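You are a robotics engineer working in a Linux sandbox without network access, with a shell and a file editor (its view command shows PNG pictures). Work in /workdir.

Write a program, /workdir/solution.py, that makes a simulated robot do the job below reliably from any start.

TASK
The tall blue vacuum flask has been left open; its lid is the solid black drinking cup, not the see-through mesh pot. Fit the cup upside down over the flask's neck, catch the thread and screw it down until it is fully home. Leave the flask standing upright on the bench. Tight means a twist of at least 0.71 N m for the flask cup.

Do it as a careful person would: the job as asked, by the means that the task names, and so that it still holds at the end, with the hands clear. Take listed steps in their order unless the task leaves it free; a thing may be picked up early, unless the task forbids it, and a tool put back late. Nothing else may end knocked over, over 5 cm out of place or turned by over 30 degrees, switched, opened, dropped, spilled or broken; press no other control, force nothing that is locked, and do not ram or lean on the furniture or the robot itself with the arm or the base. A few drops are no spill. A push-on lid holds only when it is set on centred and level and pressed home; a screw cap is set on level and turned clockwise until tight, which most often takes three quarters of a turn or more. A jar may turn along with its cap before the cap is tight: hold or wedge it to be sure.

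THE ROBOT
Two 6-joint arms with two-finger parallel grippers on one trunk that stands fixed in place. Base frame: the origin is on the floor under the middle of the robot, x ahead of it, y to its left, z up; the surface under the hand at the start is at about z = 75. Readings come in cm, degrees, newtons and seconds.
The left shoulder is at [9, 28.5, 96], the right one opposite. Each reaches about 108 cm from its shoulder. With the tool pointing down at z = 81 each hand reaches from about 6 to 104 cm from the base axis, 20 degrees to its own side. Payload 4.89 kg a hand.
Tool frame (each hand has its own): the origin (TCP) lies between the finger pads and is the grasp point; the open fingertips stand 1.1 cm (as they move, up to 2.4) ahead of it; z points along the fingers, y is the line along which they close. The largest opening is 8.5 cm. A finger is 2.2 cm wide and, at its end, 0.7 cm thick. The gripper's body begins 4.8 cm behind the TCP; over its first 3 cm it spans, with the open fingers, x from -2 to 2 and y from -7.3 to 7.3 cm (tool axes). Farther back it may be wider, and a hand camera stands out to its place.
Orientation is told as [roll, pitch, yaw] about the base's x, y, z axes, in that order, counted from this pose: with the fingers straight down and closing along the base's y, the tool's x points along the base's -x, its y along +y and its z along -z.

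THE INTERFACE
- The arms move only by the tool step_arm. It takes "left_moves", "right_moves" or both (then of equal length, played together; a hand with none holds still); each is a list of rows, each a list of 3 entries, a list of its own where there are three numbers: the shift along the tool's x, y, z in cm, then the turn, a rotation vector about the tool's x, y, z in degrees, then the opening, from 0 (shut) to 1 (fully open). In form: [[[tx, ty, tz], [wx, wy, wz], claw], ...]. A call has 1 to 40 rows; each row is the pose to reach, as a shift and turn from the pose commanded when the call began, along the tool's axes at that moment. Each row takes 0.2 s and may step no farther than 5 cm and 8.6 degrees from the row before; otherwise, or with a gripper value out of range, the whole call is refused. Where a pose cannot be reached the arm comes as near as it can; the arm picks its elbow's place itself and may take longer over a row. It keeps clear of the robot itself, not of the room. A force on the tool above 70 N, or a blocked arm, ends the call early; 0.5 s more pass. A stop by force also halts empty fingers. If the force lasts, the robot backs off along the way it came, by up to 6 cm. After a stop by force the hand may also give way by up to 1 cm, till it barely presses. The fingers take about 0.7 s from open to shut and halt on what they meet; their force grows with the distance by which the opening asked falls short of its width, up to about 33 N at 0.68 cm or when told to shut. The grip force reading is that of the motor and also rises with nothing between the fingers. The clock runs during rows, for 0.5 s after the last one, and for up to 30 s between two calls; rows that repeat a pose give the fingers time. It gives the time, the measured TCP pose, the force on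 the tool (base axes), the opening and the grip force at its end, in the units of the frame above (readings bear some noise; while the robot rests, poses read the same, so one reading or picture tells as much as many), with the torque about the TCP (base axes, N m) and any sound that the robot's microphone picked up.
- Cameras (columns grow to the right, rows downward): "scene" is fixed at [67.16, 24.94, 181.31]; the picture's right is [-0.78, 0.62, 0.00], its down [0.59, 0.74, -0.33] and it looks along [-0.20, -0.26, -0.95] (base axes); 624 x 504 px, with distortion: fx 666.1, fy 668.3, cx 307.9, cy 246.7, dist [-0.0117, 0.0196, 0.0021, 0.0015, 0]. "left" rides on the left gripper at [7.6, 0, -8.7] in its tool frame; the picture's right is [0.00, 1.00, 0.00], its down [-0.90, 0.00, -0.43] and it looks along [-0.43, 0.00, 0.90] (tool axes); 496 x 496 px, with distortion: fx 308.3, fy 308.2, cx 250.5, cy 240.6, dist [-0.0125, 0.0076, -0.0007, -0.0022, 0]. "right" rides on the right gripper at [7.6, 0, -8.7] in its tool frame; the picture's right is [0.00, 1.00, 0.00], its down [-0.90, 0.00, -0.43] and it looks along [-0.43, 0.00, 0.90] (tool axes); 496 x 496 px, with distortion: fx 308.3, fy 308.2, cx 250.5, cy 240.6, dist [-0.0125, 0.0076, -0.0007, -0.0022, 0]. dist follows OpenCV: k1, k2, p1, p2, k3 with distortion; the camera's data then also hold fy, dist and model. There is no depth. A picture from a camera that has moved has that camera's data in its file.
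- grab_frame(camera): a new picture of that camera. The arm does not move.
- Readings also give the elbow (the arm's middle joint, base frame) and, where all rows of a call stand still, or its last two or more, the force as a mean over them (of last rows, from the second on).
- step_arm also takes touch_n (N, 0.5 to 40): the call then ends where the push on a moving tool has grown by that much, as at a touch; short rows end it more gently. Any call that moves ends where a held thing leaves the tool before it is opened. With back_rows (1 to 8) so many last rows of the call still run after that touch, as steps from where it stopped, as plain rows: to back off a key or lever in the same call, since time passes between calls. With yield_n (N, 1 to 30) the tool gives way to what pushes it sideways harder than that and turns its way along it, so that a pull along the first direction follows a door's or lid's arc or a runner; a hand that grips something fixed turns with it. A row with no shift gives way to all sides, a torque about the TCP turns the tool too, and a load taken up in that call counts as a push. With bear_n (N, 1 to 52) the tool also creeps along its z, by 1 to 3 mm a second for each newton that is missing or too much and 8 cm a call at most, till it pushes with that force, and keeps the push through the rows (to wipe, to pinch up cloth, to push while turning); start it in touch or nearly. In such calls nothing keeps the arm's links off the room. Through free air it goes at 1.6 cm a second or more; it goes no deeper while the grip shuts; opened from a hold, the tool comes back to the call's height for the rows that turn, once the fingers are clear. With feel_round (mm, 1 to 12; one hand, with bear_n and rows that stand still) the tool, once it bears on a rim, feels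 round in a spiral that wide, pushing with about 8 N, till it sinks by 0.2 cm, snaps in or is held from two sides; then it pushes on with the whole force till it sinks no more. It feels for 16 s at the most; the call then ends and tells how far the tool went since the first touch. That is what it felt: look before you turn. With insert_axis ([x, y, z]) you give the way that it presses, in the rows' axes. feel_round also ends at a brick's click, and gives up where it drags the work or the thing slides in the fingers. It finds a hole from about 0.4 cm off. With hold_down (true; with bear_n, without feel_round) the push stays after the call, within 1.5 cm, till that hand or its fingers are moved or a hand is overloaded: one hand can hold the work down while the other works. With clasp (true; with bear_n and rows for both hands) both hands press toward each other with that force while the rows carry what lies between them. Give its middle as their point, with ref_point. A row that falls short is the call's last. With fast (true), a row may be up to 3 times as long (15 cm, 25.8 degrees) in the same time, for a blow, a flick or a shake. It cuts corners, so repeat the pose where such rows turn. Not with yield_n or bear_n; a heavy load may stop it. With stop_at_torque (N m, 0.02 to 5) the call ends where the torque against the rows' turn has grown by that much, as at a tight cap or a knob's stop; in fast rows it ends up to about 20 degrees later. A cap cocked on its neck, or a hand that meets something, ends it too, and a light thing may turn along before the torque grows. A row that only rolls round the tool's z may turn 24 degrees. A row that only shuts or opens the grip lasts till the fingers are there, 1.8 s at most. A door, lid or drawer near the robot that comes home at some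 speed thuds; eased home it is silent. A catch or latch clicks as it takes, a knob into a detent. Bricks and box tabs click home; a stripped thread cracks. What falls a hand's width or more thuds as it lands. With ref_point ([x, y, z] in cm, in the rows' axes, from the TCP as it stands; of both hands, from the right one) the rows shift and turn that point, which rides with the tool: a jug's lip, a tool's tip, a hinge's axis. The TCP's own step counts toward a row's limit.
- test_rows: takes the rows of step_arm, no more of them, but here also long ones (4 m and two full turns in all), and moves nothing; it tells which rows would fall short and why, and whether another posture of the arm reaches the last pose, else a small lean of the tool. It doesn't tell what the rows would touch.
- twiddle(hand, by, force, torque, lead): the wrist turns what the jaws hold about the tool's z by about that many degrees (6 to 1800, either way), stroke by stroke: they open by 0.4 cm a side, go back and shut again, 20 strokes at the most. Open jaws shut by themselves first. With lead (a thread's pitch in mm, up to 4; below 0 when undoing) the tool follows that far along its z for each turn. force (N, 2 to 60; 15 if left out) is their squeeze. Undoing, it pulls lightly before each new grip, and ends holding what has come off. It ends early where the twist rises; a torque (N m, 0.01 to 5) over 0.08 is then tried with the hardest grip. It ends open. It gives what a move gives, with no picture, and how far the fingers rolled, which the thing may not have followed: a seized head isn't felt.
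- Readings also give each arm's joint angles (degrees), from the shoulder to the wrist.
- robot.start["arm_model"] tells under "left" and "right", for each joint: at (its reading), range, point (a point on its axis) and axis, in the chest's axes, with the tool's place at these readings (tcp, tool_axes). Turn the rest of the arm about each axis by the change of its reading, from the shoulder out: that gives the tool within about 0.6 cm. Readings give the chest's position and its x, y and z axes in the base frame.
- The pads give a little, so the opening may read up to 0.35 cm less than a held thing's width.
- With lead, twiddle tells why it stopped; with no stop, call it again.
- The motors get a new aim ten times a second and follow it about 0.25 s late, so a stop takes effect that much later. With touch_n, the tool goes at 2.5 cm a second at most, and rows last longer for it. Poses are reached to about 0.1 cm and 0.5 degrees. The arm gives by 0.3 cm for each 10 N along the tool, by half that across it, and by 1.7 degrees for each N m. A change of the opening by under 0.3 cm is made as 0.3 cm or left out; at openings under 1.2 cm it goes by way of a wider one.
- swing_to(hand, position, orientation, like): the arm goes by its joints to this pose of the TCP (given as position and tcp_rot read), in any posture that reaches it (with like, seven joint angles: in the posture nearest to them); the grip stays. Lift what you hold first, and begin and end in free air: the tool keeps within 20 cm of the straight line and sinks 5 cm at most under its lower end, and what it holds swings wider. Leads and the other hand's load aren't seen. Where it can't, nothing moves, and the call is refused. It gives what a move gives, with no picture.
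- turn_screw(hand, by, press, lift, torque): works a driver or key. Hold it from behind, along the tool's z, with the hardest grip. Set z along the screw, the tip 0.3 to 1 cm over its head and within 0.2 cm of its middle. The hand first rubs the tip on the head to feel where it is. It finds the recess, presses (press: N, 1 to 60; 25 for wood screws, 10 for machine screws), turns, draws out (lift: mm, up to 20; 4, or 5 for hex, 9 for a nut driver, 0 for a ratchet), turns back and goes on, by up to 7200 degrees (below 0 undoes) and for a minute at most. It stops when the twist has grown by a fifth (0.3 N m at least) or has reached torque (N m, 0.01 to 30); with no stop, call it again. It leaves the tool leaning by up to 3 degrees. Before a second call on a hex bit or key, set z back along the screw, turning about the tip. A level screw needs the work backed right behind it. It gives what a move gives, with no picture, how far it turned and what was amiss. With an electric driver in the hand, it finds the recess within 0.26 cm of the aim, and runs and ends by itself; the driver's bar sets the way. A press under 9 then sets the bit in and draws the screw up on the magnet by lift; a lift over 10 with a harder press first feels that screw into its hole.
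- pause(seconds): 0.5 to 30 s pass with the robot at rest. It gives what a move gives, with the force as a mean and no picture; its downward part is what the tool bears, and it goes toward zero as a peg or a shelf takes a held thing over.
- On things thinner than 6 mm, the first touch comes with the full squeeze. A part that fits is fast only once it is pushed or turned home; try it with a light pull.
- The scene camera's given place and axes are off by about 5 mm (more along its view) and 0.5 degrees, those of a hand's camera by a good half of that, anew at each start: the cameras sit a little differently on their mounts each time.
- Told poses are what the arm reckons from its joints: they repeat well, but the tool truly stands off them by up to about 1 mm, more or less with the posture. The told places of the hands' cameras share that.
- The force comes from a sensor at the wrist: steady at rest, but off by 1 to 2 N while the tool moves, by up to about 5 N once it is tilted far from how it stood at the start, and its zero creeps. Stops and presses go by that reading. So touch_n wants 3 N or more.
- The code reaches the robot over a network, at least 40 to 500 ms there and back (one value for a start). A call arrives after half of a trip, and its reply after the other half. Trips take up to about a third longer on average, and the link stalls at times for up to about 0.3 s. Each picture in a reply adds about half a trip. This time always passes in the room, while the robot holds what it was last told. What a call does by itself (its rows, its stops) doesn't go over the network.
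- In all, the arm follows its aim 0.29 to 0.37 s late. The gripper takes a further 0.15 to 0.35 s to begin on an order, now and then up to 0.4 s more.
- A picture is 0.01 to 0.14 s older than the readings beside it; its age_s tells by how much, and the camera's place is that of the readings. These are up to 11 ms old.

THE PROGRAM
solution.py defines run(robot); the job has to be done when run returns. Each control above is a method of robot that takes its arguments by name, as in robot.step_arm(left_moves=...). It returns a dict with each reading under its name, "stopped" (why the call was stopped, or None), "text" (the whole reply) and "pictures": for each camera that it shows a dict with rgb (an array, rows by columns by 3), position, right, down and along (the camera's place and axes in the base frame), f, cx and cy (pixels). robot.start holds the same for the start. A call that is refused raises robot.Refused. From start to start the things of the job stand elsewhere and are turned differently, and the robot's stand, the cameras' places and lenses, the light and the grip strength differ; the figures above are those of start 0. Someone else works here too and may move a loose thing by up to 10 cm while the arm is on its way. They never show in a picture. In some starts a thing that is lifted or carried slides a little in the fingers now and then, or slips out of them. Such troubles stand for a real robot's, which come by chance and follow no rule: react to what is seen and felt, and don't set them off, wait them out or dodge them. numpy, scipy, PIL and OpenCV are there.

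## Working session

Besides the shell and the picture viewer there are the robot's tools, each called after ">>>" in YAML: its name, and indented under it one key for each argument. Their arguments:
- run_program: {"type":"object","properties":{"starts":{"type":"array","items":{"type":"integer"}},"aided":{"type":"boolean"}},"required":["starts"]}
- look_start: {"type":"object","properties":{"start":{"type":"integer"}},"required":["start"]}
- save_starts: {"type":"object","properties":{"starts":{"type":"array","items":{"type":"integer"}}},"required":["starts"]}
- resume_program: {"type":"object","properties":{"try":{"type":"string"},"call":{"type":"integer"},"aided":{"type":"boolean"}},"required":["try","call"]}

Start 0 reads:
time_s: 0.0
left_position: [56.0, 39.5, 120.88]
left_tcp_rot: [0.0, 0.0, 0.0]
left_force: [0.0, 0.0, 0.0]
left_ft_torque: [0.0, 0.0, 0.0]
left_gripper_width: 8.53
left_finger_force: 0.0
left_joint angles: [-12.7, -0.6, 0.0, 80.9, 80.3, 90.0, -12.7]
left_elbow: [5.68, 41.21, 138.51]
right_position: [52.4, -19.87, 120.69]
right_tcp_rot: [0.0, 0.0, 0.0]
right_force: [0.0, 0.0, 0.0]
right_ft_torque: [0.0, 0.0, 0.0]
right_gripper_width: 8.53
right_finger_force: 0.0
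right_joint angles: [10.4, 1.3, 0.0, 79.3, 80.6, 90.0, 10.4]
right_elbow: [6.8, -41.11, 138.51]
chest position: [0.0, -0.01, 96.0]
chest axes: [[1.0, 0.0, 0.0], [0.0, 1.0, 0.0], [0.0, 0.0, 1.0]]
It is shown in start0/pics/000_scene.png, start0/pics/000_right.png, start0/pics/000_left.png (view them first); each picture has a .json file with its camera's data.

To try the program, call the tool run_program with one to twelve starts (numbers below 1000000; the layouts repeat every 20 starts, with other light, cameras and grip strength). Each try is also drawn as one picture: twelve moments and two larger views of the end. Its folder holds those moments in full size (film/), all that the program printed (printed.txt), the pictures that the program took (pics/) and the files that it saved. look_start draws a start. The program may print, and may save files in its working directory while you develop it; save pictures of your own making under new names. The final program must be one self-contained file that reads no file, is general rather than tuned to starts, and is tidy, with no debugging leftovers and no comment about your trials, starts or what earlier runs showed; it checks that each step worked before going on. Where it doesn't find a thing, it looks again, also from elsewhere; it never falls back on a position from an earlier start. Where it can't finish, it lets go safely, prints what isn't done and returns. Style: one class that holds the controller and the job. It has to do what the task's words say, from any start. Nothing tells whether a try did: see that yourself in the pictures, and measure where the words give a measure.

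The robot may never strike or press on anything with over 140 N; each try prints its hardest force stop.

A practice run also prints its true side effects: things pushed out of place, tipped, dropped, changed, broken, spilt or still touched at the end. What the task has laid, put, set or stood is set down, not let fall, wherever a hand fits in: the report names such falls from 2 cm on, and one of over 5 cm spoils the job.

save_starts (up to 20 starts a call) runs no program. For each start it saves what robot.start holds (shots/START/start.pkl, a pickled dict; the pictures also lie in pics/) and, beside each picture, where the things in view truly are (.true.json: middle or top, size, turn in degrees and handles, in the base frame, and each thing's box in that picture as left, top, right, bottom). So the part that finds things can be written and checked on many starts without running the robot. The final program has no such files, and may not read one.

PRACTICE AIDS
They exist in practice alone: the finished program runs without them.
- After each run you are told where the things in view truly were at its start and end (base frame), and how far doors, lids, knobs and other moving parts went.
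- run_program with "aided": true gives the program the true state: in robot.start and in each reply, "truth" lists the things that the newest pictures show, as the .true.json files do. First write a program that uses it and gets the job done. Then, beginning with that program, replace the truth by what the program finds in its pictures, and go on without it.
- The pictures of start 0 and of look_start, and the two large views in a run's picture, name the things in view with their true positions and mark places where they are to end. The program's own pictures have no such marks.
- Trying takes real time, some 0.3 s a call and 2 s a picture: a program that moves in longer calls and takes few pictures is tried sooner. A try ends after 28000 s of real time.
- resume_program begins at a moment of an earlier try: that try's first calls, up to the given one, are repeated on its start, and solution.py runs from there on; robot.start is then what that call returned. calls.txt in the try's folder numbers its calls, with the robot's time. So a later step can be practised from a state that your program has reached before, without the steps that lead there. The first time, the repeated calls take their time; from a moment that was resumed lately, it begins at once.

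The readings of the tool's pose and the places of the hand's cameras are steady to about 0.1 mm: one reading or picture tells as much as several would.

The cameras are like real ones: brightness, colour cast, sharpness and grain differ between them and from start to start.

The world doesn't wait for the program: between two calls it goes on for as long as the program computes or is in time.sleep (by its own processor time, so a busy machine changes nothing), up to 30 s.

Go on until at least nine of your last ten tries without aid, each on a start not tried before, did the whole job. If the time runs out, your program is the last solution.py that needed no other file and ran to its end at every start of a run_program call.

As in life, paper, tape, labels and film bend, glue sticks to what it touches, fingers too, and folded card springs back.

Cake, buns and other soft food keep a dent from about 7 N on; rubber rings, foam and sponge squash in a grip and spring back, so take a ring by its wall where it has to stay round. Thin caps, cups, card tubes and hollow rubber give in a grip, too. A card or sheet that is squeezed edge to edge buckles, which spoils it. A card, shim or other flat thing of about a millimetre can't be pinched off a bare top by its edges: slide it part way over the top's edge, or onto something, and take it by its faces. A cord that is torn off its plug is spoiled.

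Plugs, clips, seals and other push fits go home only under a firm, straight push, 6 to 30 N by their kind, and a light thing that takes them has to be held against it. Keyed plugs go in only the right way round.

```bash
cd /workdir; ls -laR . | head -50; for f in start0/pics/*.json; do echo $f; cat $f; echo; done; nproc; python3 -c "import cv2, scipy, numpy; print(cv2.__version__, scipy.__version__, numpy.__version__)"
```

```text
.:
total 16
drwxr-xr-x  4 agent agent 4096 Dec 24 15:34 .
drwxr-xr-x 22 root  root  4096 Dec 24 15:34 ..
drwxr-xr-x  2 agent agent 4096 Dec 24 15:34 pics
drwxr-xr-x  3 agent agent 4096 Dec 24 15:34 start0

./pics:
total 8
drwxr-xr-x 2 agent agent 4096 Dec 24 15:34 .
drwxr-xr-x 4 agent agent 4096 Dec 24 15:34 ..

./start0:
total 12
drwxr-xr-x 3 agent agent 4096 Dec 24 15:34 .
drwxr-xr-x 4 agent agent 4096 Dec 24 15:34 ..
drwxr-xr-x 2 agent agent 4096 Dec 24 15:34 pics

./start0/pics:
total 1180
drwxr-xr-x 2 agent agent   4096 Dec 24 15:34 .
drwxr-xr-x 3 agent agent   4096 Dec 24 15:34 ..
-rw-r--r-- 1 agent agent    271 Jan  1  1970 000_left.json
-rw-r--r-- 1 agent agent 328786 Jan  1  1970 000_left.png
-rw-r--r-- 1 agent agent    275 Jan  1  1970 000_right.json
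-rw-r--r-- 1 agent agent 361548 Jan  1  1970 000_right.png
-rw-r--r-- 1 agent agent    274 Jan  1  1970 000_scene.json
-rw-r--r-- 1 agent agent 491070 Jan  1  1970 000_scene.png
start0/pics/000_left.json
{"position": [48.36, 39.5, 129.5], "right": [-0.0009, 1.0, 0.0003], "down": [0.9028, 0.0008, 0.4299], "along": [0.4299, 0.0007, -0.9028], "f": 308.3, "cx": 250.5, "cy": 240.6, "fy": 308.2, "dist": [-0.0125, 0.0076, -0.0007, -0.0022, 0], "model": "radial", "age_s": 0.046}
start0/pics/000_right.json
{"position": [44.79, -19.86, 129.27], "right": [-0.0008, 1.0, -0.0002], "down": [0.9028, 0.0007, 0.4301], "along": [0.4301, 0.0001, -0.9028], "f": 308.3, "cx": 250.5, "cy": 240.6, "fy": 308.2, "dist": [-0.0125, 0.0076, -0.0007, -0.0022, 0], "model": "radial", "age_s": 0.017}
start0/pics/000_scene.json
{"position": [67.16, 24.94, 181.31], "right": [-0.7842, 0.6204, 0.0], "down": [0.5866, 0.7414, -0.3259], "along": [-0.2022, -0.2556, -0.9454], "f": 666.1, "cx": 307.9, "cy": 246.7, "fy": 668.3, "dist": [-0.0117, 0.0196, 0.0021, 0.0015, 0], "model": "radial", "age_s": 0.041}
2
4.12.0 1.16.1 2.3.5
```

View /workdir/start0/pics/000_scene.png

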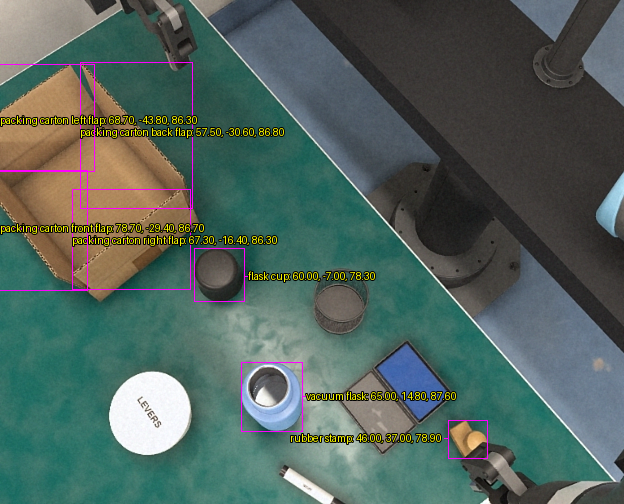

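View /workdir/start0/pics/000_right.png

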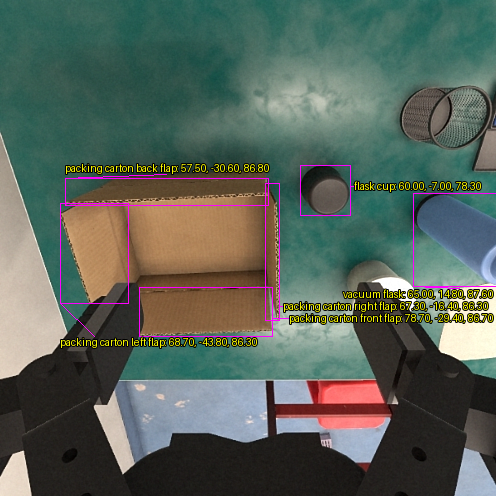

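View /workdir/start0/pics/000_left.png

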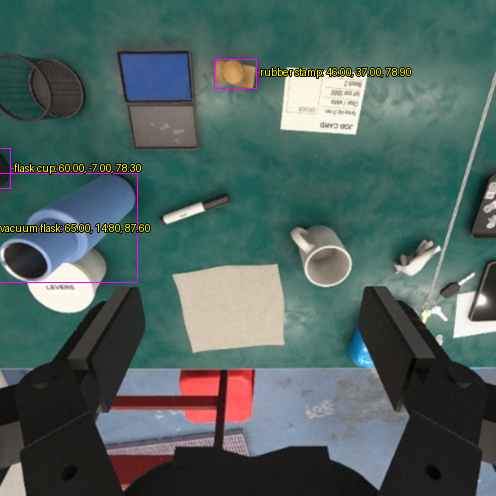

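>>> save_starts:
  starts: [0,1,2,3,4,5,6,7,8,9,10,11,12,13,14,15,16,17,18,19]

```text
shots/0: start.pkl, pics/000_scene.true.json, pics/000_right.true.json, pics/000_left.true.json
shots/1: start.pkl, pics/000_scene.true.json, pics/000_right.true.json, pics/000_left.true.json
shots/2: start.pkl, pics/000_scene.true.json, pics/000_right.true.json, pics/000_left.true.json
shots/3: start.pkl, pics/000_scene.true.json, pics/000_right.true.json, pics/000_left.true.json
shots/4: start.pkl, pics/000_scene.true.json, pics/000_right.true.json, pics/000_left.true.json
shots/5: start.pkl, pics/000_scene.true.json, pics/000_right.true.json, pics/000_left.true.json
shots/6: start.pkl, pics/000_scene.true.json, pics/000_right.true.json, pics/000_left.true.json
shots/7: start.pkl, pics/000_scene.true.json, pics/000_right.true.json, pics/000_left.true.json
shots/8: start.pkl, pics/000_scene.true.json, pics/000_right.true.json, pics/000_left.true.json
shots/9: start.pkl, pics/000_scene.true.json, pics/000_right.true.json, pics/000_left.true.json
shots/10: start.pkl, pics/000_scene.true.json, pics/000_right.true.json, pics/000_left.true.json
shots/11: start.pkl, pics/000_scene.true.json, pics/000_right.true.json, pics/000_left.true.json
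shots/12: start.pkl, pics/000_scene.true.json, pics/000_right.true.json, pics/000_left.true.json
shots/13: start.pkl, pics/000_scene.true.json, pics/000_right.true.json, pics/000_left.true.json
shots/14: start.pkl, pics/000_scene.true.json, pics/000_right.true.json, pics/000_left.true.json
shots/15: start.pkl, pics/000_scene.true.json, pics/000_right.true.json, pics/000_left.true.json
shots/16: start.pkl, pics/000_scene.true.json, pics/000_right.true.json, pics/000_left.true.json
shots/17: start.pkl, pics/000_scene.true.json, pics/000_right.true.json, pics/000_left.true.json
shots/18: start.pkl, pics/000_scene.true.json, pics/000_right.true.json, pics/000_left.true.json
shots/19: start.pkl, pics/000_scene.true.json, pics/000_right.true.json, pics/000_left.true.json
```

```bash
cd /workdir; ls shots/0 shots/0/pics; cat shots/0/pics/000_scene.true.json; echo; python3 -c "
import pickle
d=pickle.load(open('shots/0/start.pkl','rb'))
for k,v in d.items():
    if k=='pictures':
        for c,p in v.items(): print(c,{a:(b.shape if a=='rgb' else b) for a,b in p.items()})
    else: print(k,':',v)
"
```

```text
shots/0:
pics
start.pkl

shots/0/pics:
000_left.json
000_left.png
000_left.true.json
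000_right.json
000_right.png
000_right.true.json
000_scene.json
000_scene.png
000_scene.true.json
{"time_s": 0.0, "things": [{"name": "vacuum flask", "centre": [65.0, 14.8, 87.6], "size": [7.6, 7.6, 25.3], "yaw": 16.0, "tilt": 0, "foot_top_z": [75.0, 100.3], "box": [241, 362, 302, 431]}, {"name": "packing carton back flap", "centre": [57.5, -30.6, 86.8], "handles": [[57.2, -30.6, 91.2]], "moves": "turns", "axis": [0.05, -1.0, 0.0], "pivot": [57.8, -30.5, 81.7], "now": 4.0, "shut_open": [-90.0, 60.0], "box": [80, 62, 192, 208]}, {"name": "packing carton right flap", "centre": [67.3, -16.4, 86.3], "handles": [[67.3, -16.0, 90.8]], "moves": "turns", "axis": [-1.0, -0.05, 0.0], "pivot": [67.3, -16.8, 81.2], "now": 5.0, "shut_open": [-90.0, 60.0], "box": [72, 189, 190, 289]}, {"name": "packing carton front flap", "centre": [78.7, -29.4, 86.7], "handles": [[79.2, -29.4, 91.2]], "moves": "turns", "axis": [-0.05, 1.0, 0.0], "pivot": [78.2, -29.5, 81.7], "now": 6.0, "shut_open": [-90.0, 60.0], "box": [-10, 170, 87, 290]}, {"name": "rubber stamp", "centre": [46.0, 37.0, 78.9], "size": [6.0, 3.2, 7.8], "yaw": -100.0, "tilt": 0, "foot_top_z": [75.0, 82.8], "box": [448, 420, 487, 458]}, {"name": "flask cup", "centre": [60.0, -7.0, 78.3], "size": [7.4, 7.2, 6.6], "yaw": 90.0, "tilt": 0, "foot_top_z": [75.0, 81.6], "box": [194, 248, 244, 301]}, {"name": "packing carton left flap", "centre": [68.7, -43.8, 86.3], "handles": [[68.8, -44.4, 90.8]], "moves": "turns", "axis": [1.0, 0.05, 0.0], "pivot": [68.7, -43.2, 81.2], "now": 7.0, "shut_open": [-90.0, 60.0], "box": [-9, 64, 94, 171]}]}
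stopped : None
text : time_s: 0.0
left_position: [56.0, 39.5, 120.88]
left_tcp_rot: [0.0, 0.0, 0.0]
left_force: [0.0, 0.0, 0.0]
left_ft_torque: [0.0, 0.0, 0.0]
left_gripper_width: 8.53
left_finger_force: 0.0
left_joint angles: [-12.7, -0.6, 0.0, 80.9, 80.3, 90.0, -12.7]
left_elbow: [5.68, 41.21, 138.51]
right_position: [52.4, -19.87, 120.69]
right_tcp_rot: [0.0, 0.0, 0.0]
right_force: [0.0, 0.0, 0.0]
right_ft_torque: [0.0, 0.0, 0.0]
right_gripper_width: 8.53
right_finger_force: 0.0
right_joint angles: [10.4, 1.3, 0.0, 79.3, 80.6, 90.0, 10.4]
right_elbow: [6.8, -41.11, 138.51]
chest position: [0.0, -0.01, 96.0]
chest axes: [[1.0, 0.0, 0.0], [0.0, 1.0, 0.0], [0.0, 0.0, 1.0]]
time_s : 0.0
left_position : [56.0, 39.5, 120.88]
left_tcp_rot : [0.0, 0.0, 0.0]
left_force : [0.0, 0.0, 0.0]
left_ft_torque : [0.0, 0.0, 0.0]
left_gripper_width : 8.53
left_finger_force : 0.0
left_joint angles : [-12.7, -0.6, 0.0, 80.9, 80.3, 90.0, -12.7]
left_elbow : [5.68, 41.21, 138.51]
right_position : [52.4, -19.87, 120.69]
right_tcp_rot : [0.0, 0.0, 0.0]
right_force : [0.0, 0.0, 0.0]
right_ft_torque : [0.0, 0.0, 0.0]
right_gripper_width : 8.53
right_finger_force : 0.0
right_joint angles : [10.4, 1.3, 0.0, 79.3, 80.6, 90.0, 10.4]
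right_elbow : [6.8, -41.11, 138.51]
chest position : [0.0, -0.01, 96.0]
chest axes : [[1.0, 0.0, 0.0], [0.0, 1.0, 0.0], [0.0, 0.0, 1.0]]
scene {'position': array([ 67.16,  24.94, 181.31]), 'right': array([-0.7842,  0.6204,  0.    ]), 'down': array([ 0.5866,  0.7414, -0.3259]), 'along': array([-0.2022, -0.2556, -0.9454]), 'f': 666.1, 'cx': 307.9, 'cy': 246.7, 'fy': 668.3, 'dist': array([-0.0117,  0.0196,  0.0021,  0.0015,  0.    ]), 'model': 'radial', 'age_s': 0.041, 'rgb': (504, 624, 3)}
right {'position': array([ 44.79, -19.86, 129.27]), 'right': array([-8.e-04,  1.e+00, -2.e-04]), 'down': array([9.028e-01, 7.000e-04, 4.301e-01]), 'along': array([ 4.301e-01,  1.000e-04, -9.028e-01]), 'f': 308.3, 'cx': 250.5, 'cy': 240.6, 'fy': 308.2, 'dist': array([-0.0125,  0.0076, -0.0007, -0.0022,  0.    ]), 'model': 'radial', 'age_s': 0.017, 'rgb': (496, 496, 3)}
left {'position': array([ 48.36,  39.5 , 129.5 ]), 'right': array([-9.e-04,  1.e+00,  3.e-04]), 'down': array([9.028e-01, 8.000e-04, 4.299e-01]), 'along': array([ 4.299e-01,  7.000e-04, -9.028e-01]), 'f': 308.3, 'cx': 250.5, 'cy': 240.6, 'fy': 308.2, 'dist': array([-0.0125,  0.0076, -0.0007, -0.0022,  0.    ]), 'model': 'radial', 'age_s': 0.046, 'rgb': (496, 496, 3)}
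arm_model : {'left': {'at': [-12.66, -0.57, 0.0, 80.91, 80.33, 90.01, -12.67], 'range': [[-170.0, 170.0], [-95.0, 112.0], [0.0, 0.0], [2.0, 164.0], [-66.0, 273.0], [-170.0, 170.0], [-175.0, 175.0]], 'point': [[6.0, 42.0, 0.0], [9.02, 28.54, 0.0], [9.02, 28.54, 0.0], [5.74, 41.22, 42.5], [43.44, 49.69, 49.08], [46.23, 37.3, 49.08], [55.98, 39.49, 39.08]], 'axis': [[0.0, 0.0, -1.0], [-0.2191, 0.9757, 0.0], [0.0, 0.0, 0.0], [-0.2191, 0.9757, 0.0], [0.2191, -0.9757, 0.0], [0.9757, 0.2191, 0.0], [0.0001, -0.0002, 1.0]], 'slides': [False, False, False, False, False, False, False], 'tcp': [55.98, 39.5, 24.88], 'tool_axes': [[-1.0, 0.0002, 0.0001], [0.0002, 1.0, 0.0002], [-0.0001, 0.0002, -1.0]]}, 'right': {'at': [10.4, 1.3, 0.0, 79.3, 80.59, 90.01, 10.39], 'range': [[-170.0, 170.0], [-95.0, 112.0], [0.0, 0.0], [2.0, 164.0], [-66.0, 273.0], [-170.0, 170.0], [-175.0, 175.0]], 'point': [[6.0, -42.0, 0.0], [3.51, -28.43, 0.0], [3.51, -28.43, 0.0], [6.82, -41.14, 42.49], [44.86, -34.16, 48.89], [42.57, -21.67, 48.89], [52.41, -19.86, 38.89]], 'axis': [[0.0, 0.0, 1.0], [-0.1805, 0.9836, 0.0], [0.0, 0.0, 0.0], [-0.1805, 0.9836, 0.0], [0.1805, -0.9836, 0.0], [-0.9836, -0.1805, 0.0001], [-0.0001, -0.0002, -1.0]], 'slides': [False, False, False, False, False, False, False], 'tcp': [52.4, -19.87, 24.69], 'tool_axes': [[-1.0, -0.0001, 0.0001], [-0.0001, 1.0, -0.0002], [-0.0001, -0.0002, -1.0]]}}
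```

```bash
cd /workdir; mkdir -p dev; cat > dev/mont.py <<'E'
import pickle, cv2, numpy as np, sys
for g in range(5):
    rows=[]
    for s in range(g*4,g*4+4):
        d=pickle.load(open(f'shots/{s}/start.pkl','rb'))
        ims=[]
        for c in ('scene','right','left'):
            im=d['pictures'][c]['rgb'][:,:,::-1].copy()
            h=400
            im=cv2.resize(im,(int(im.shape[1]*h/im.shape[0]),h),interpolation=cv2.INTER_AREA)
            cv2.putText(im,f'{s} {c}',(5,20),0,0.7,(0,255,255),2)
            ims.append(im)
        rows.append(np.hstack(ims))
    w=max(r.shape[1] for r in rows)
    rows=[np.pad(r,((0,0),(0,w-r.shape[1]),(0,0))) for r in rows]
    cv2.imwrite(f'dev/m{g}.png',np.vstack(rows))
E
python3 dev/mont.py
```

```text
(no output)
```

View /workdir/dev/m0.png

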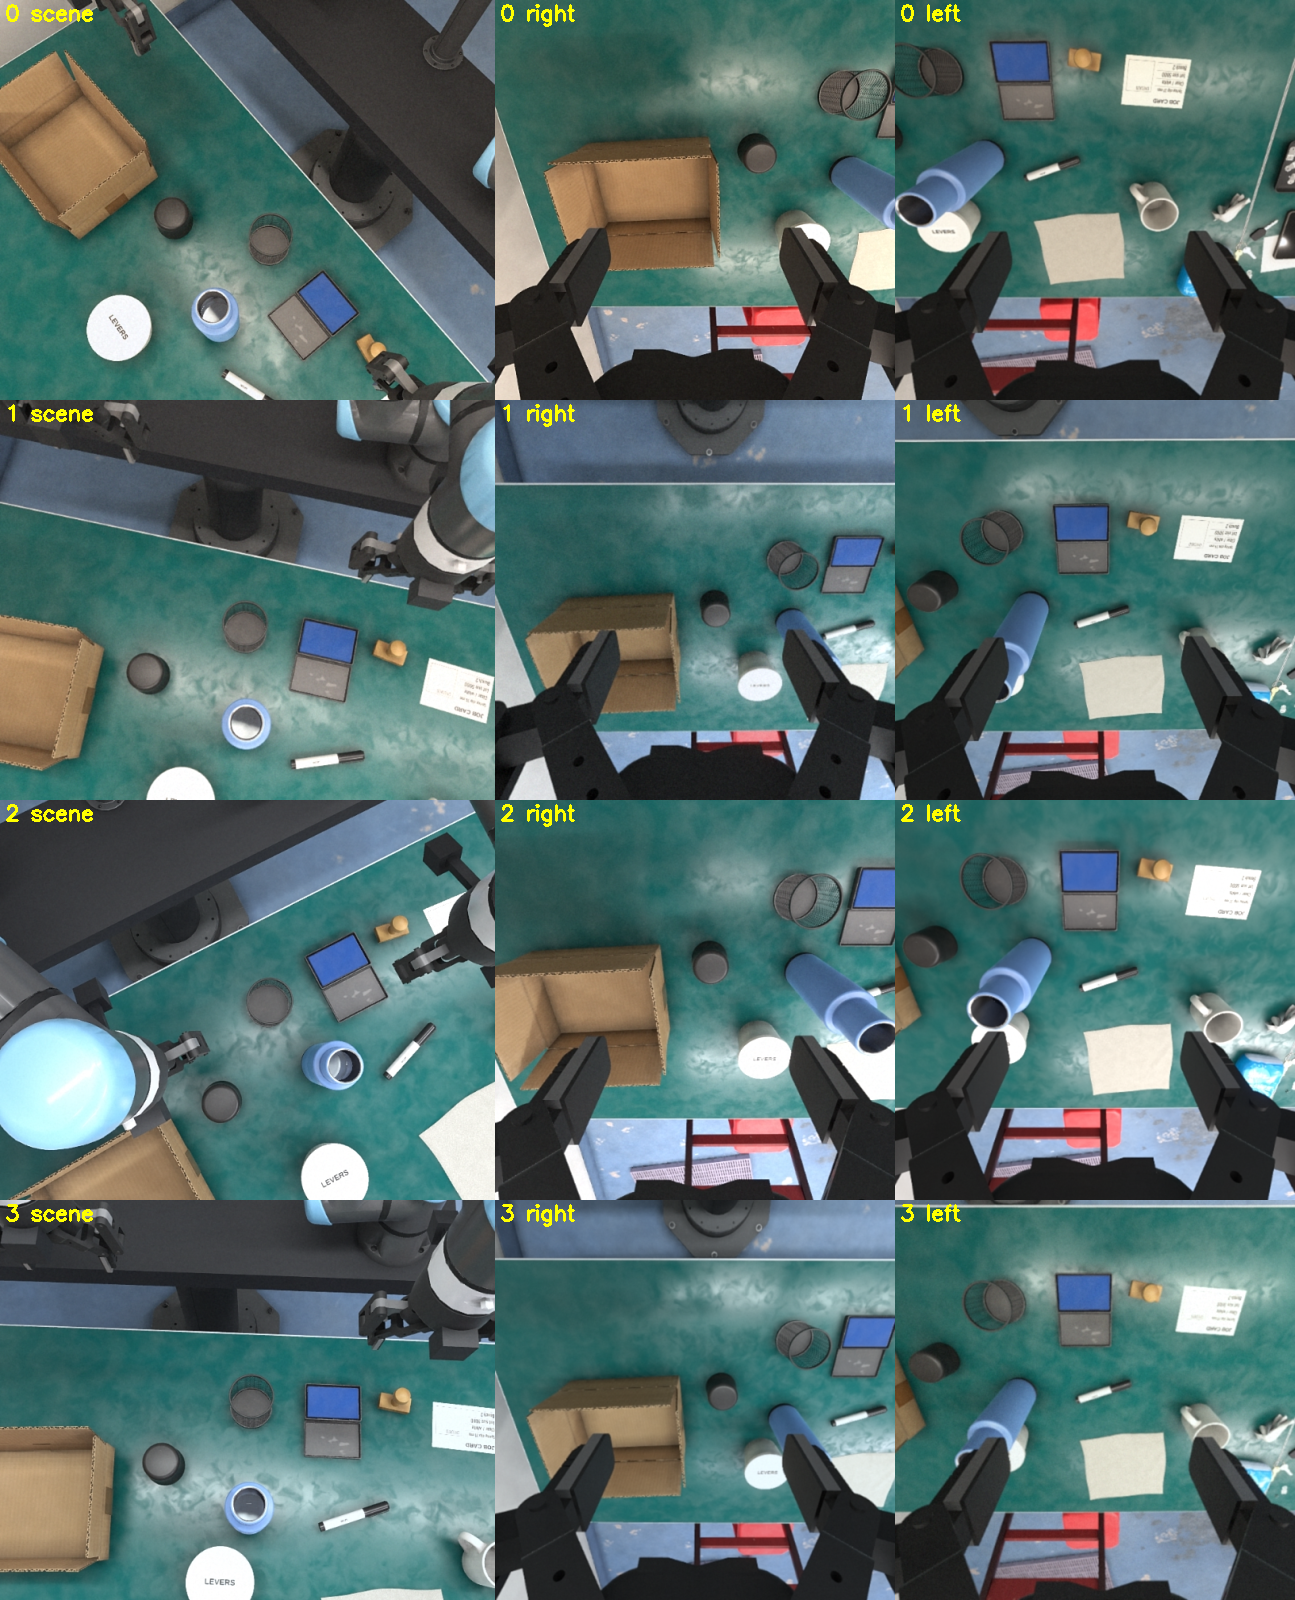

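View /workdir/dev/m1.png

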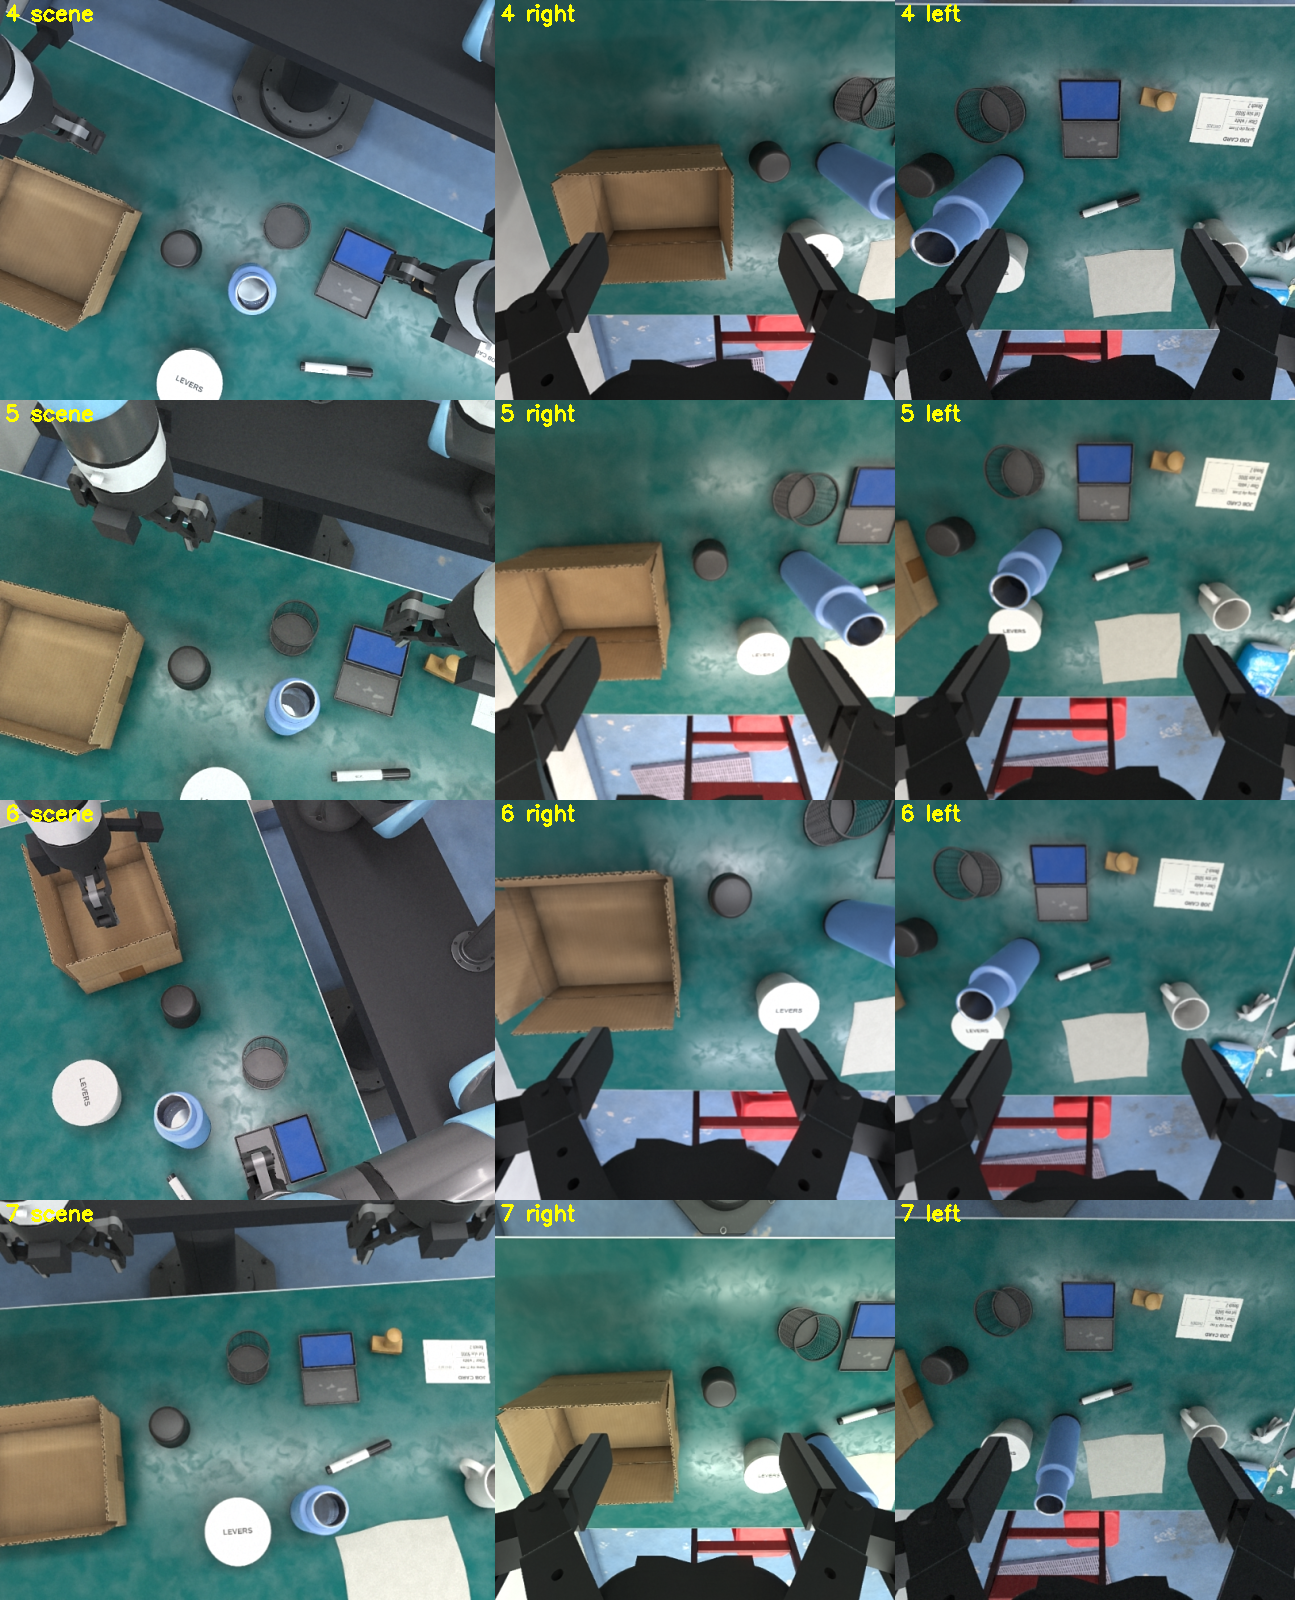

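```bash
cd /workdir; cat > dev/tr.py <<'E'
import json,pickle,sys,glob,os
import numpy as np
for s in sorted(int(x) for x in os.listdir('shots')):
    d=pickle.load(open(f'shots/{s}/start.pkl','rb'))
    th={}
    seen={}
    for c in ('scene','left','right'):
        for t in json.load(open(f'shots/{s}/pics/000_{c}.true.json'))['things']:
            th[t['name']]=t; seen.setdefault(t['name'],[]).append(c[0])
    f=th.get('vacuum flask');c=th.get('flask cup')
    print(s,'F',f['centre'],f['size'],f['yaw'],f['foot_top_z'],''.join(seen['vacuum flask']),'C',c['centre'],c['size'],c['yaw'],c['tilt'],c['foot_top_z'],''.join(seen['flask cup']))
    print('    L',d['left_position'],d['left_tcp_rot'],'R',d['right_position'],d['right_tcp_rot'],'cam',d['pictures']['scene']['position'],d['chest position'], [k for k in th if k not in('vacuum flask','flask cup')][:3])
E
python3 dev/tr.py
```

```text
0 F [65.0, 14.8, 87.6] [7.6, 7.6, 25.3] 16.0 [75.0, 100.3] slr C [60.0, -7.0, 78.3] [7.4, 7.2, 6.6] 90.0 0 [75.0, 81.6] slr
    L [56.0, 39.5, 120.88] [0.0, 0.0, 0.0] R [52.4, -19.87, 120.69] [0.0, 0.0, 0.0] cam [ 67.16  24.94 181.31] [0.0, -0.01, 96.0] ['packing carton back flap', 'packing carton right flap', 'packing carton front flap']Traceback (most recent call last):
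  File "/workdir/dev/tr.py", line 11, in <module>
    print(s,'F',f['centre'],f['size'],f['yaw'],f['foot_top_z'],''.join(seen['vacuum flask']),'C',c['centre'],c['size'],c['yaw'],c['tilt'],c['foot_top_z'],''.join(seen['flask cup']))
                                                                                                 ~^^^^^^^^^^
TypeError: 'NoneType' object is not subscriptable
```

```bash
cd /workdir; cat > dev/tr.py <<'E'
import json,pickle,sys,glob,os
import numpy as np
for s in sorted(int(x) for x in os.listdir('shots')):
    d=pickle.load(open(f'shots/{s}/start.pkl','rb'))
    th={}
    seen={}
    for c in ('scene','left','right'):
        for t in json.load(open(f'shots/{s}/pics/000_{c}.true.json'))['things']:
            th[t['name']]=t; seen.setdefault(t['name'],[]).append(c[0])
    f=th.get('vacuum flask');c=th.get('flask cup')
    print(s,'F',f and (f['centre'],f['size'],f['yaw'],f['foot_top_z'],''.join(seen['vacuum flask'])),'C',c and (c['centre'],c['size'],c['yaw'],c['tilt'],c['foot_top_z'],''.join(seen['flask cup'])))
    print('    L',d['left_position'],d['left_tcp_rot'],'R',d['right_position'],d['right_tcp_rot'],'cam',d['pictures']['scene']['position'],d['chest position'], [k for k in th if k not in('vacuum flask','flask cup') and 'carton' not in k])
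E
python3 dev/tr.py; cat shots/1/pics/000_scene.true.json
```

```text
0 F ([65.0, 14.8, 87.6], [7.6, 7.6, 25.3], 16.0, [75.0, 100.3], 'slr') C ([60.0, -7.0, 78.3], [7.4, 7.2, 6.6], 90.0, 0, [75.0, 81.6], 'slr')
    L [56.0, 39.5, 120.88] [0.0, 0.0, 0.0] R [52.4, -19.87, 120.69] [0.0, 0.0, 0.0] cam [ 67.16  24.94 181.31] [0.0, -0.01, 96.0] ['rubber stamp']
1 F ([65.1, 18.0, 87.6], [7.6, 7.6, 25.3], -90.0, [75.0, 100.3], 'slr') C None
    L [45.41, 32.84, 117.71] [0.0, 0.0, 0.0] R [38.35, -6.3, 121.78] [-0.1, 0.1, -0.1] cam [ 66.28  18.7  177.74] [-0.0, -0.01, 95.99] ['rubber stamp', 'ink pad', 'pen pot']
2 F ([57.4, 12.9, 87.6], [7.6, 7.6, 25.3], 53.0, [75.0, 100.3], 'slr') C ([55.0, -7.0, 78.3], [7.4, 7.2, 6.6], 90.0, 0, [75.0, 81.6], 'slr')
    L [49.53, 26.3, 118.62] [0.0, 0.0, 0.0] R [46.43, -9.46, 117.45] [0.0, 0.0, 0.1] cam [ 50.53   0.92 176.17] [-0.01, 0.01, 96.0] ['pen pot', 'rubber stamp', 'ink pad', 'marker pen']
3 F ([63.2, 14.4, 87.6], [7.6, 7.6, 25.3], 161.0, [75.0, 100.3], 'slr') C None
    L [45.57, 32.65, 120.6] [0.0, 0.0, 0.0] R [38.02, -7.54, 122.67] [0.0, 0.0, -0.2] cam [ 68.57  14.14 176.48] [-0.01, 0.0, 96.01] ['rubber stamp']
4 F ([60.2, 7.6, 87.6], [7.6, 7.6, 25.3], -31.0, [75.0, 100.3], 'slr') C ([60.0, -7.0, 78.3], [7.4, 7.2, 6.6], 90.0, 0, [75.0, 81.6], 'slr')
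    L [49.55, 26.16, 114.66] [0.0, 0.0, 0.0] R [51.44, -22.24, 118.44] [0.0, -0.1, 0.0] cam [ 55.47   3.69 177.83] [-0.0, -0.01, 96.01] ['rubber stamp', 'ink pad', 'pen pot', 'marker pen']
5 F ([57.3, 12.0, 87.6], [7.6, 7.6, 25.3], 130.0, [75.0, 100.3], 'slr') C ([55.0, -7.0, 78.3], [7.4, 7.2, 6.6], 90.0, 0, [75.0, 81.6], 'slr')
    L [50.88, 23.57, 121.69] [0.0, 0.0, 0.0] R [46.52, -9.57, 119.11] [0.1, 0.0, -0.1] cam [ 66.03   7.91 173.14] [0.01, -0.0, 96.0] ['pen pot']
6 F ([54.4, 15.5, 87.6], [7.6, 7.6, 25.3], 174.0, [75.0, 100.3], 'slr') C ([50.0, -7.0, 78.3], [7.4, 7.2, 6.6], 90.0, 0, [75.0, 81.6], 'slr')
    L [45.8, 32.29, 122.01] [0.0, 0.0, 0.0] R [54.59, -12.65, 115.44] [0.0, 0.0, 0.0] cam [ 47.53  27.22 176.28] [0.01, 0.0, 96.03] ['white tub lid', 'white parts tub']
7 F ([77.4, 18.7, 87.6], [7.6, 7.6, 25.3], 175.0, [75.0, 100.3], 'slr') C ([60.0, -7.0, 78.3], [7.4, 7.2, 6.6], 90.0, 0, [75.0, 81.6], 'slr')
    L [49.17, 26.99, 122.24] [0.0, 0.1, 0.0] R [45.95, -11.76, 117.9] [0.0, 0.0, 0.1] cam [ 77.91   6.68 178.08] [0.0, 0.02, 96.02] ['pen pot']
8 F ([58.6, 20.2, 87.6], [7.6, 7.6, 25.3], 99.0, [75.0, 100.3], 'slr') C ([55.0, -2.0, 78.3], [7.4, 7.2, 6.6], 90.0, 0, [75.0, 81.6], 'slr')
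    L [44.84, 33.62, 118.57] [0.0, 0.0, 0.0] R [47.12, -5.56, 116.29] [0.1, 0.0, 0.1] cam [ 67.14  20.02 173.97] [-0.0, 0.0, 96.0] ['rubber stamp', 'pen pot', 'ink pad']
9 F ([54.4, 4.8, 87.6], [7.6, 7.6, 25.3], -76.0, [75.0, 100.3], 'slr') C ([55.0, -7.0, 78.3], [7.4, 7.2, 6.6], 90.0, 0, [75.0, 81.6], 'slr')
    L [62.84, 29.83, 114.19] [0.0, 0.0, 0.0] R [53.61, -16.3, 114.58] [0.0, 0.0, 0.0] cam [ 60.38  17.61 178.32] [-0.01, -0.01, 95.99] ['marker pen', 'white tub lid', 'mug', 'rubber stamp', 'ink pad', 'pen pot']
10 F ([60.5, 14.9, 87.6], [7.6, 7.6, 25.3], 129.0, [75.0, 100.3], 'slr') C ([55.0, -7.0, 78.3], [7.4, 7.2, 6.6], 90.0, 0, [75.0, 81.6], 'slr')
    L [50.14, 25.1, 115.17] [0.0, 0.1, 0.0] R [52.24, -20.28, 120.06] [0.0, 0.1, 0.0] cam [ 59.44   3.45 176.94] [-0.02, -0.02, 95.99] ['ink pad', 'pen pot', 'rubber stamp', 'marker pen']
11 F ([50.2, 11.2, 87.6], [7.6, 7.6, 25.3], -126.0, [75.0, 100.3], 'slr') C ([50.0, -7.0, 78.3], [7.4, 7.2, 6.6], 90.0, 0, [75.0, 81.6], 'slr')
    L [49.11, 27.07, 117.32] [0.0, 0.0, 0.0] R [53.99, -14.89, 113.77] [0.0, 0.1, 0.2] cam [ 47.01  14.63 176.27] [-0.01, 0.01, 96.01] ['white tub lid', 'marker pen', 'rubber stamp', 'ink pad', 'pen pot', 'white parts tub']
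12 F ([48.0, 6.4, 87.6], [7.6, 7.6, 25.3], -5.0, [75.0, 100.3], 'slr') C ([50.0, -12.0, 78.3], [7.4, 7.2, 6.6], 90.0, 0, [75.0, 81.6], 'slr')
    L [52.25, 20.33, 117.93] [0.0, 0.0, 0.0] R [52.79, -18.77, 115.9] [0.0, 0.0, 0.0] cam [ 41.25  17.61 175.74] [-0.01, 0.02, 96.01] ['white tub lid', 'marker pen', 'pen pot', 'ink pad', 'rubber stamp']
13 F ([53.0, 4.1, 87.6], [7.6, 7.6, 25.3], 33.0, [75.0, 100.3], 'slr') C ([50.0, -7.0, 78.3], [7.4, 7.2, 6.6], 90.0, 0, [75.0, 81.6], 'slr')
    L [44.79, 15.54, 122.37] [-0.1, -0.1, 0.0] R [57.28, -23.21, 116.24] [0.0, 0.0, 0.0] cam [ 63.84   5.73 173.56] [-0.0, 0.01, 96.0] ['pen pot']
14 F ([62.3, -0.6, 87.6], [7.6, 7.6, 25.3], -164.0, [75.0, 100.3], 'slr') C None
    L [53.46, 16.88, 118.16] [0.0, 0.0, 0.0] R [44.23, -17.24, 124.4] [0.0, -0.1, 0.0] cam [ 74.17  -6.8  172.42] [0.02, -0.01, 96.0] ['pen pot', 'ink pad', 'rubber stamp']
15 F ([56.1, 18.9, 87.6], [7.6, 7.6, 25.3], 154.0, [75.0, 100.3], 'slr') C ([50.0, -2.0, 78.3], [7.4, 7.2, 6.6], 90.0, 0, [75.0, 81.6], 'slr')
    L [46.61, 31.18, 116.63] [-0.1, 0.0, 0.0] R [54.16, -14.45, 115.95] [0.0, 0.0, 0.0] cam [ 53.36  30.55 173.69] [-0.01, 0.01, 96.02] ['rubber stamp', 'ink pad', 'pen pot', 'marker pen', 'white tub lid']
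16 F ([55.1, 5.8, 87.6], [7.6, 7.6, 25.3], -53.0, [75.0, 100.3], 'slr') C ([50.0, -7.0, 78.3], [7.4, 7.2, 6.6], 90.0, 0, [75.0, 81.6], 'slr')
    L [50.44, 24.5, 116.09] [0.0, 0.0, 0.0] R [45.09, -14.71, 122.05] [0.0, -0.1, 0.0] cam [ 47.49  -0.46 175.83] [-0.0, 0.01, 96.01] ['marker pen', 'pen pot', 'ink pad', 'rubber stamp', 'white tub lid']
17 F ([68.5, 0.4, 87.6], [7.6, 7.6, 25.3], -91.0, [75.0, 100.3], 'slr') C ([60.0, -12.0, 78.3], [7.4, 7.2, 6.6], 90.0, 0, [75.0, 81.6], 'slr')
    L [54.1, 14.68, 114.82] [0.0, 0.0, 0.1] R [55.52, -30.49, 113.65] [0.0, 0.0, 0.1] cam [ 63.04 -10.65 175.83] [-0.01, -0.01, 96.0] ['pen pot', 'ink pad', 'rubber stamp', 'marker pen', 'white tub lid']
18 F ([57.6, 14.3, 87.6], [7.6, 7.6, 25.3], 6.0, [75.0, 100.3], 'slr') C ([50.0, -7.0, 78.3], [7.4, 7.2, 6.6], 90.0, 0, [75.0, 81.6], 'slr')
    L [56.85, 35.28, 119.04] [0.0, 0.0, -0.1] R [52.42, -19.72, 118.13] [0.0, 0.0, 0.0] cam [ 66.68   7.67 180.55] [-0.0, -0.0, 96.0] ['marker pen', 'mug']
19 F ([56.0, 16.3, 87.6], [7.6, 7.6, 25.3], -142.0, [75.0, 100.3], 'slr') C ([55.0, -2.0, 78.3], [7.4, 7.2, 6.6], 90.0, 0, [75.0, 81.6], 'slr')
    L [63.74, 38.84, 113.44] [-0.1, 0.0, -0.1] R [53.38, -16.96, 114.55] [0.0, 0.0, 0.0] cam [ 67.88  10.68 181.42] [0.01, 0.01, 95.99] ['marker pen', 'mug', 'rubber stamp', 'white tub lid', 'ink pad', 'wiping cloth']
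{"time_s": 0.0, "things": [{"name": "vacuum flask", "centre": [65.1, 18.0, 87.6], "size": [7.6, 7.6, 25.3], "yaw": -90.0, "tilt": 0, "foot_top_z": [75.0, 100.3], "box": [279, 376, 341, 440]}, {"name": "rubber stamp", "centre": [46.0, 42.0, 78.9], "size": [6.0, 3.2, 7.8], "yaw": -100.0, "tilt": 0, "foot_top_z": [75.0, 82.8], "box": [468, 302, 514, 336]}, {"name": "ink pad", "centre": [50.0, 30.0, 75.8], "size": [11.0, 14.4, 1.6], "yaw": -90.0, "tilt": 0, "foot_top_z": [75.0, 76.6], "box": [364, 274, 453, 382]}, {"name": "pen pot", "centre": [48.0, 14.0, 79.9], "size": [8.0, 8.0, 9.8], "yaw": 90.0, "tilt": 0, "foot_top_z": [75.0, 84.8], "box": [280, 252, 338, 319]}, {"name": "packing carton back flap", "centre": [57.5, -25.6, 86.8], "handles": [[57.2, -25.6, 91.2]], "moves": "turns", "axis": [0.05, -1.0, 0.0], "pivot": [57.8, -25.5, 81.7], "now": 4.0, "shut_open": [-90.0, 60.0], "box": [-10, 269, 118, 307]}]}
```

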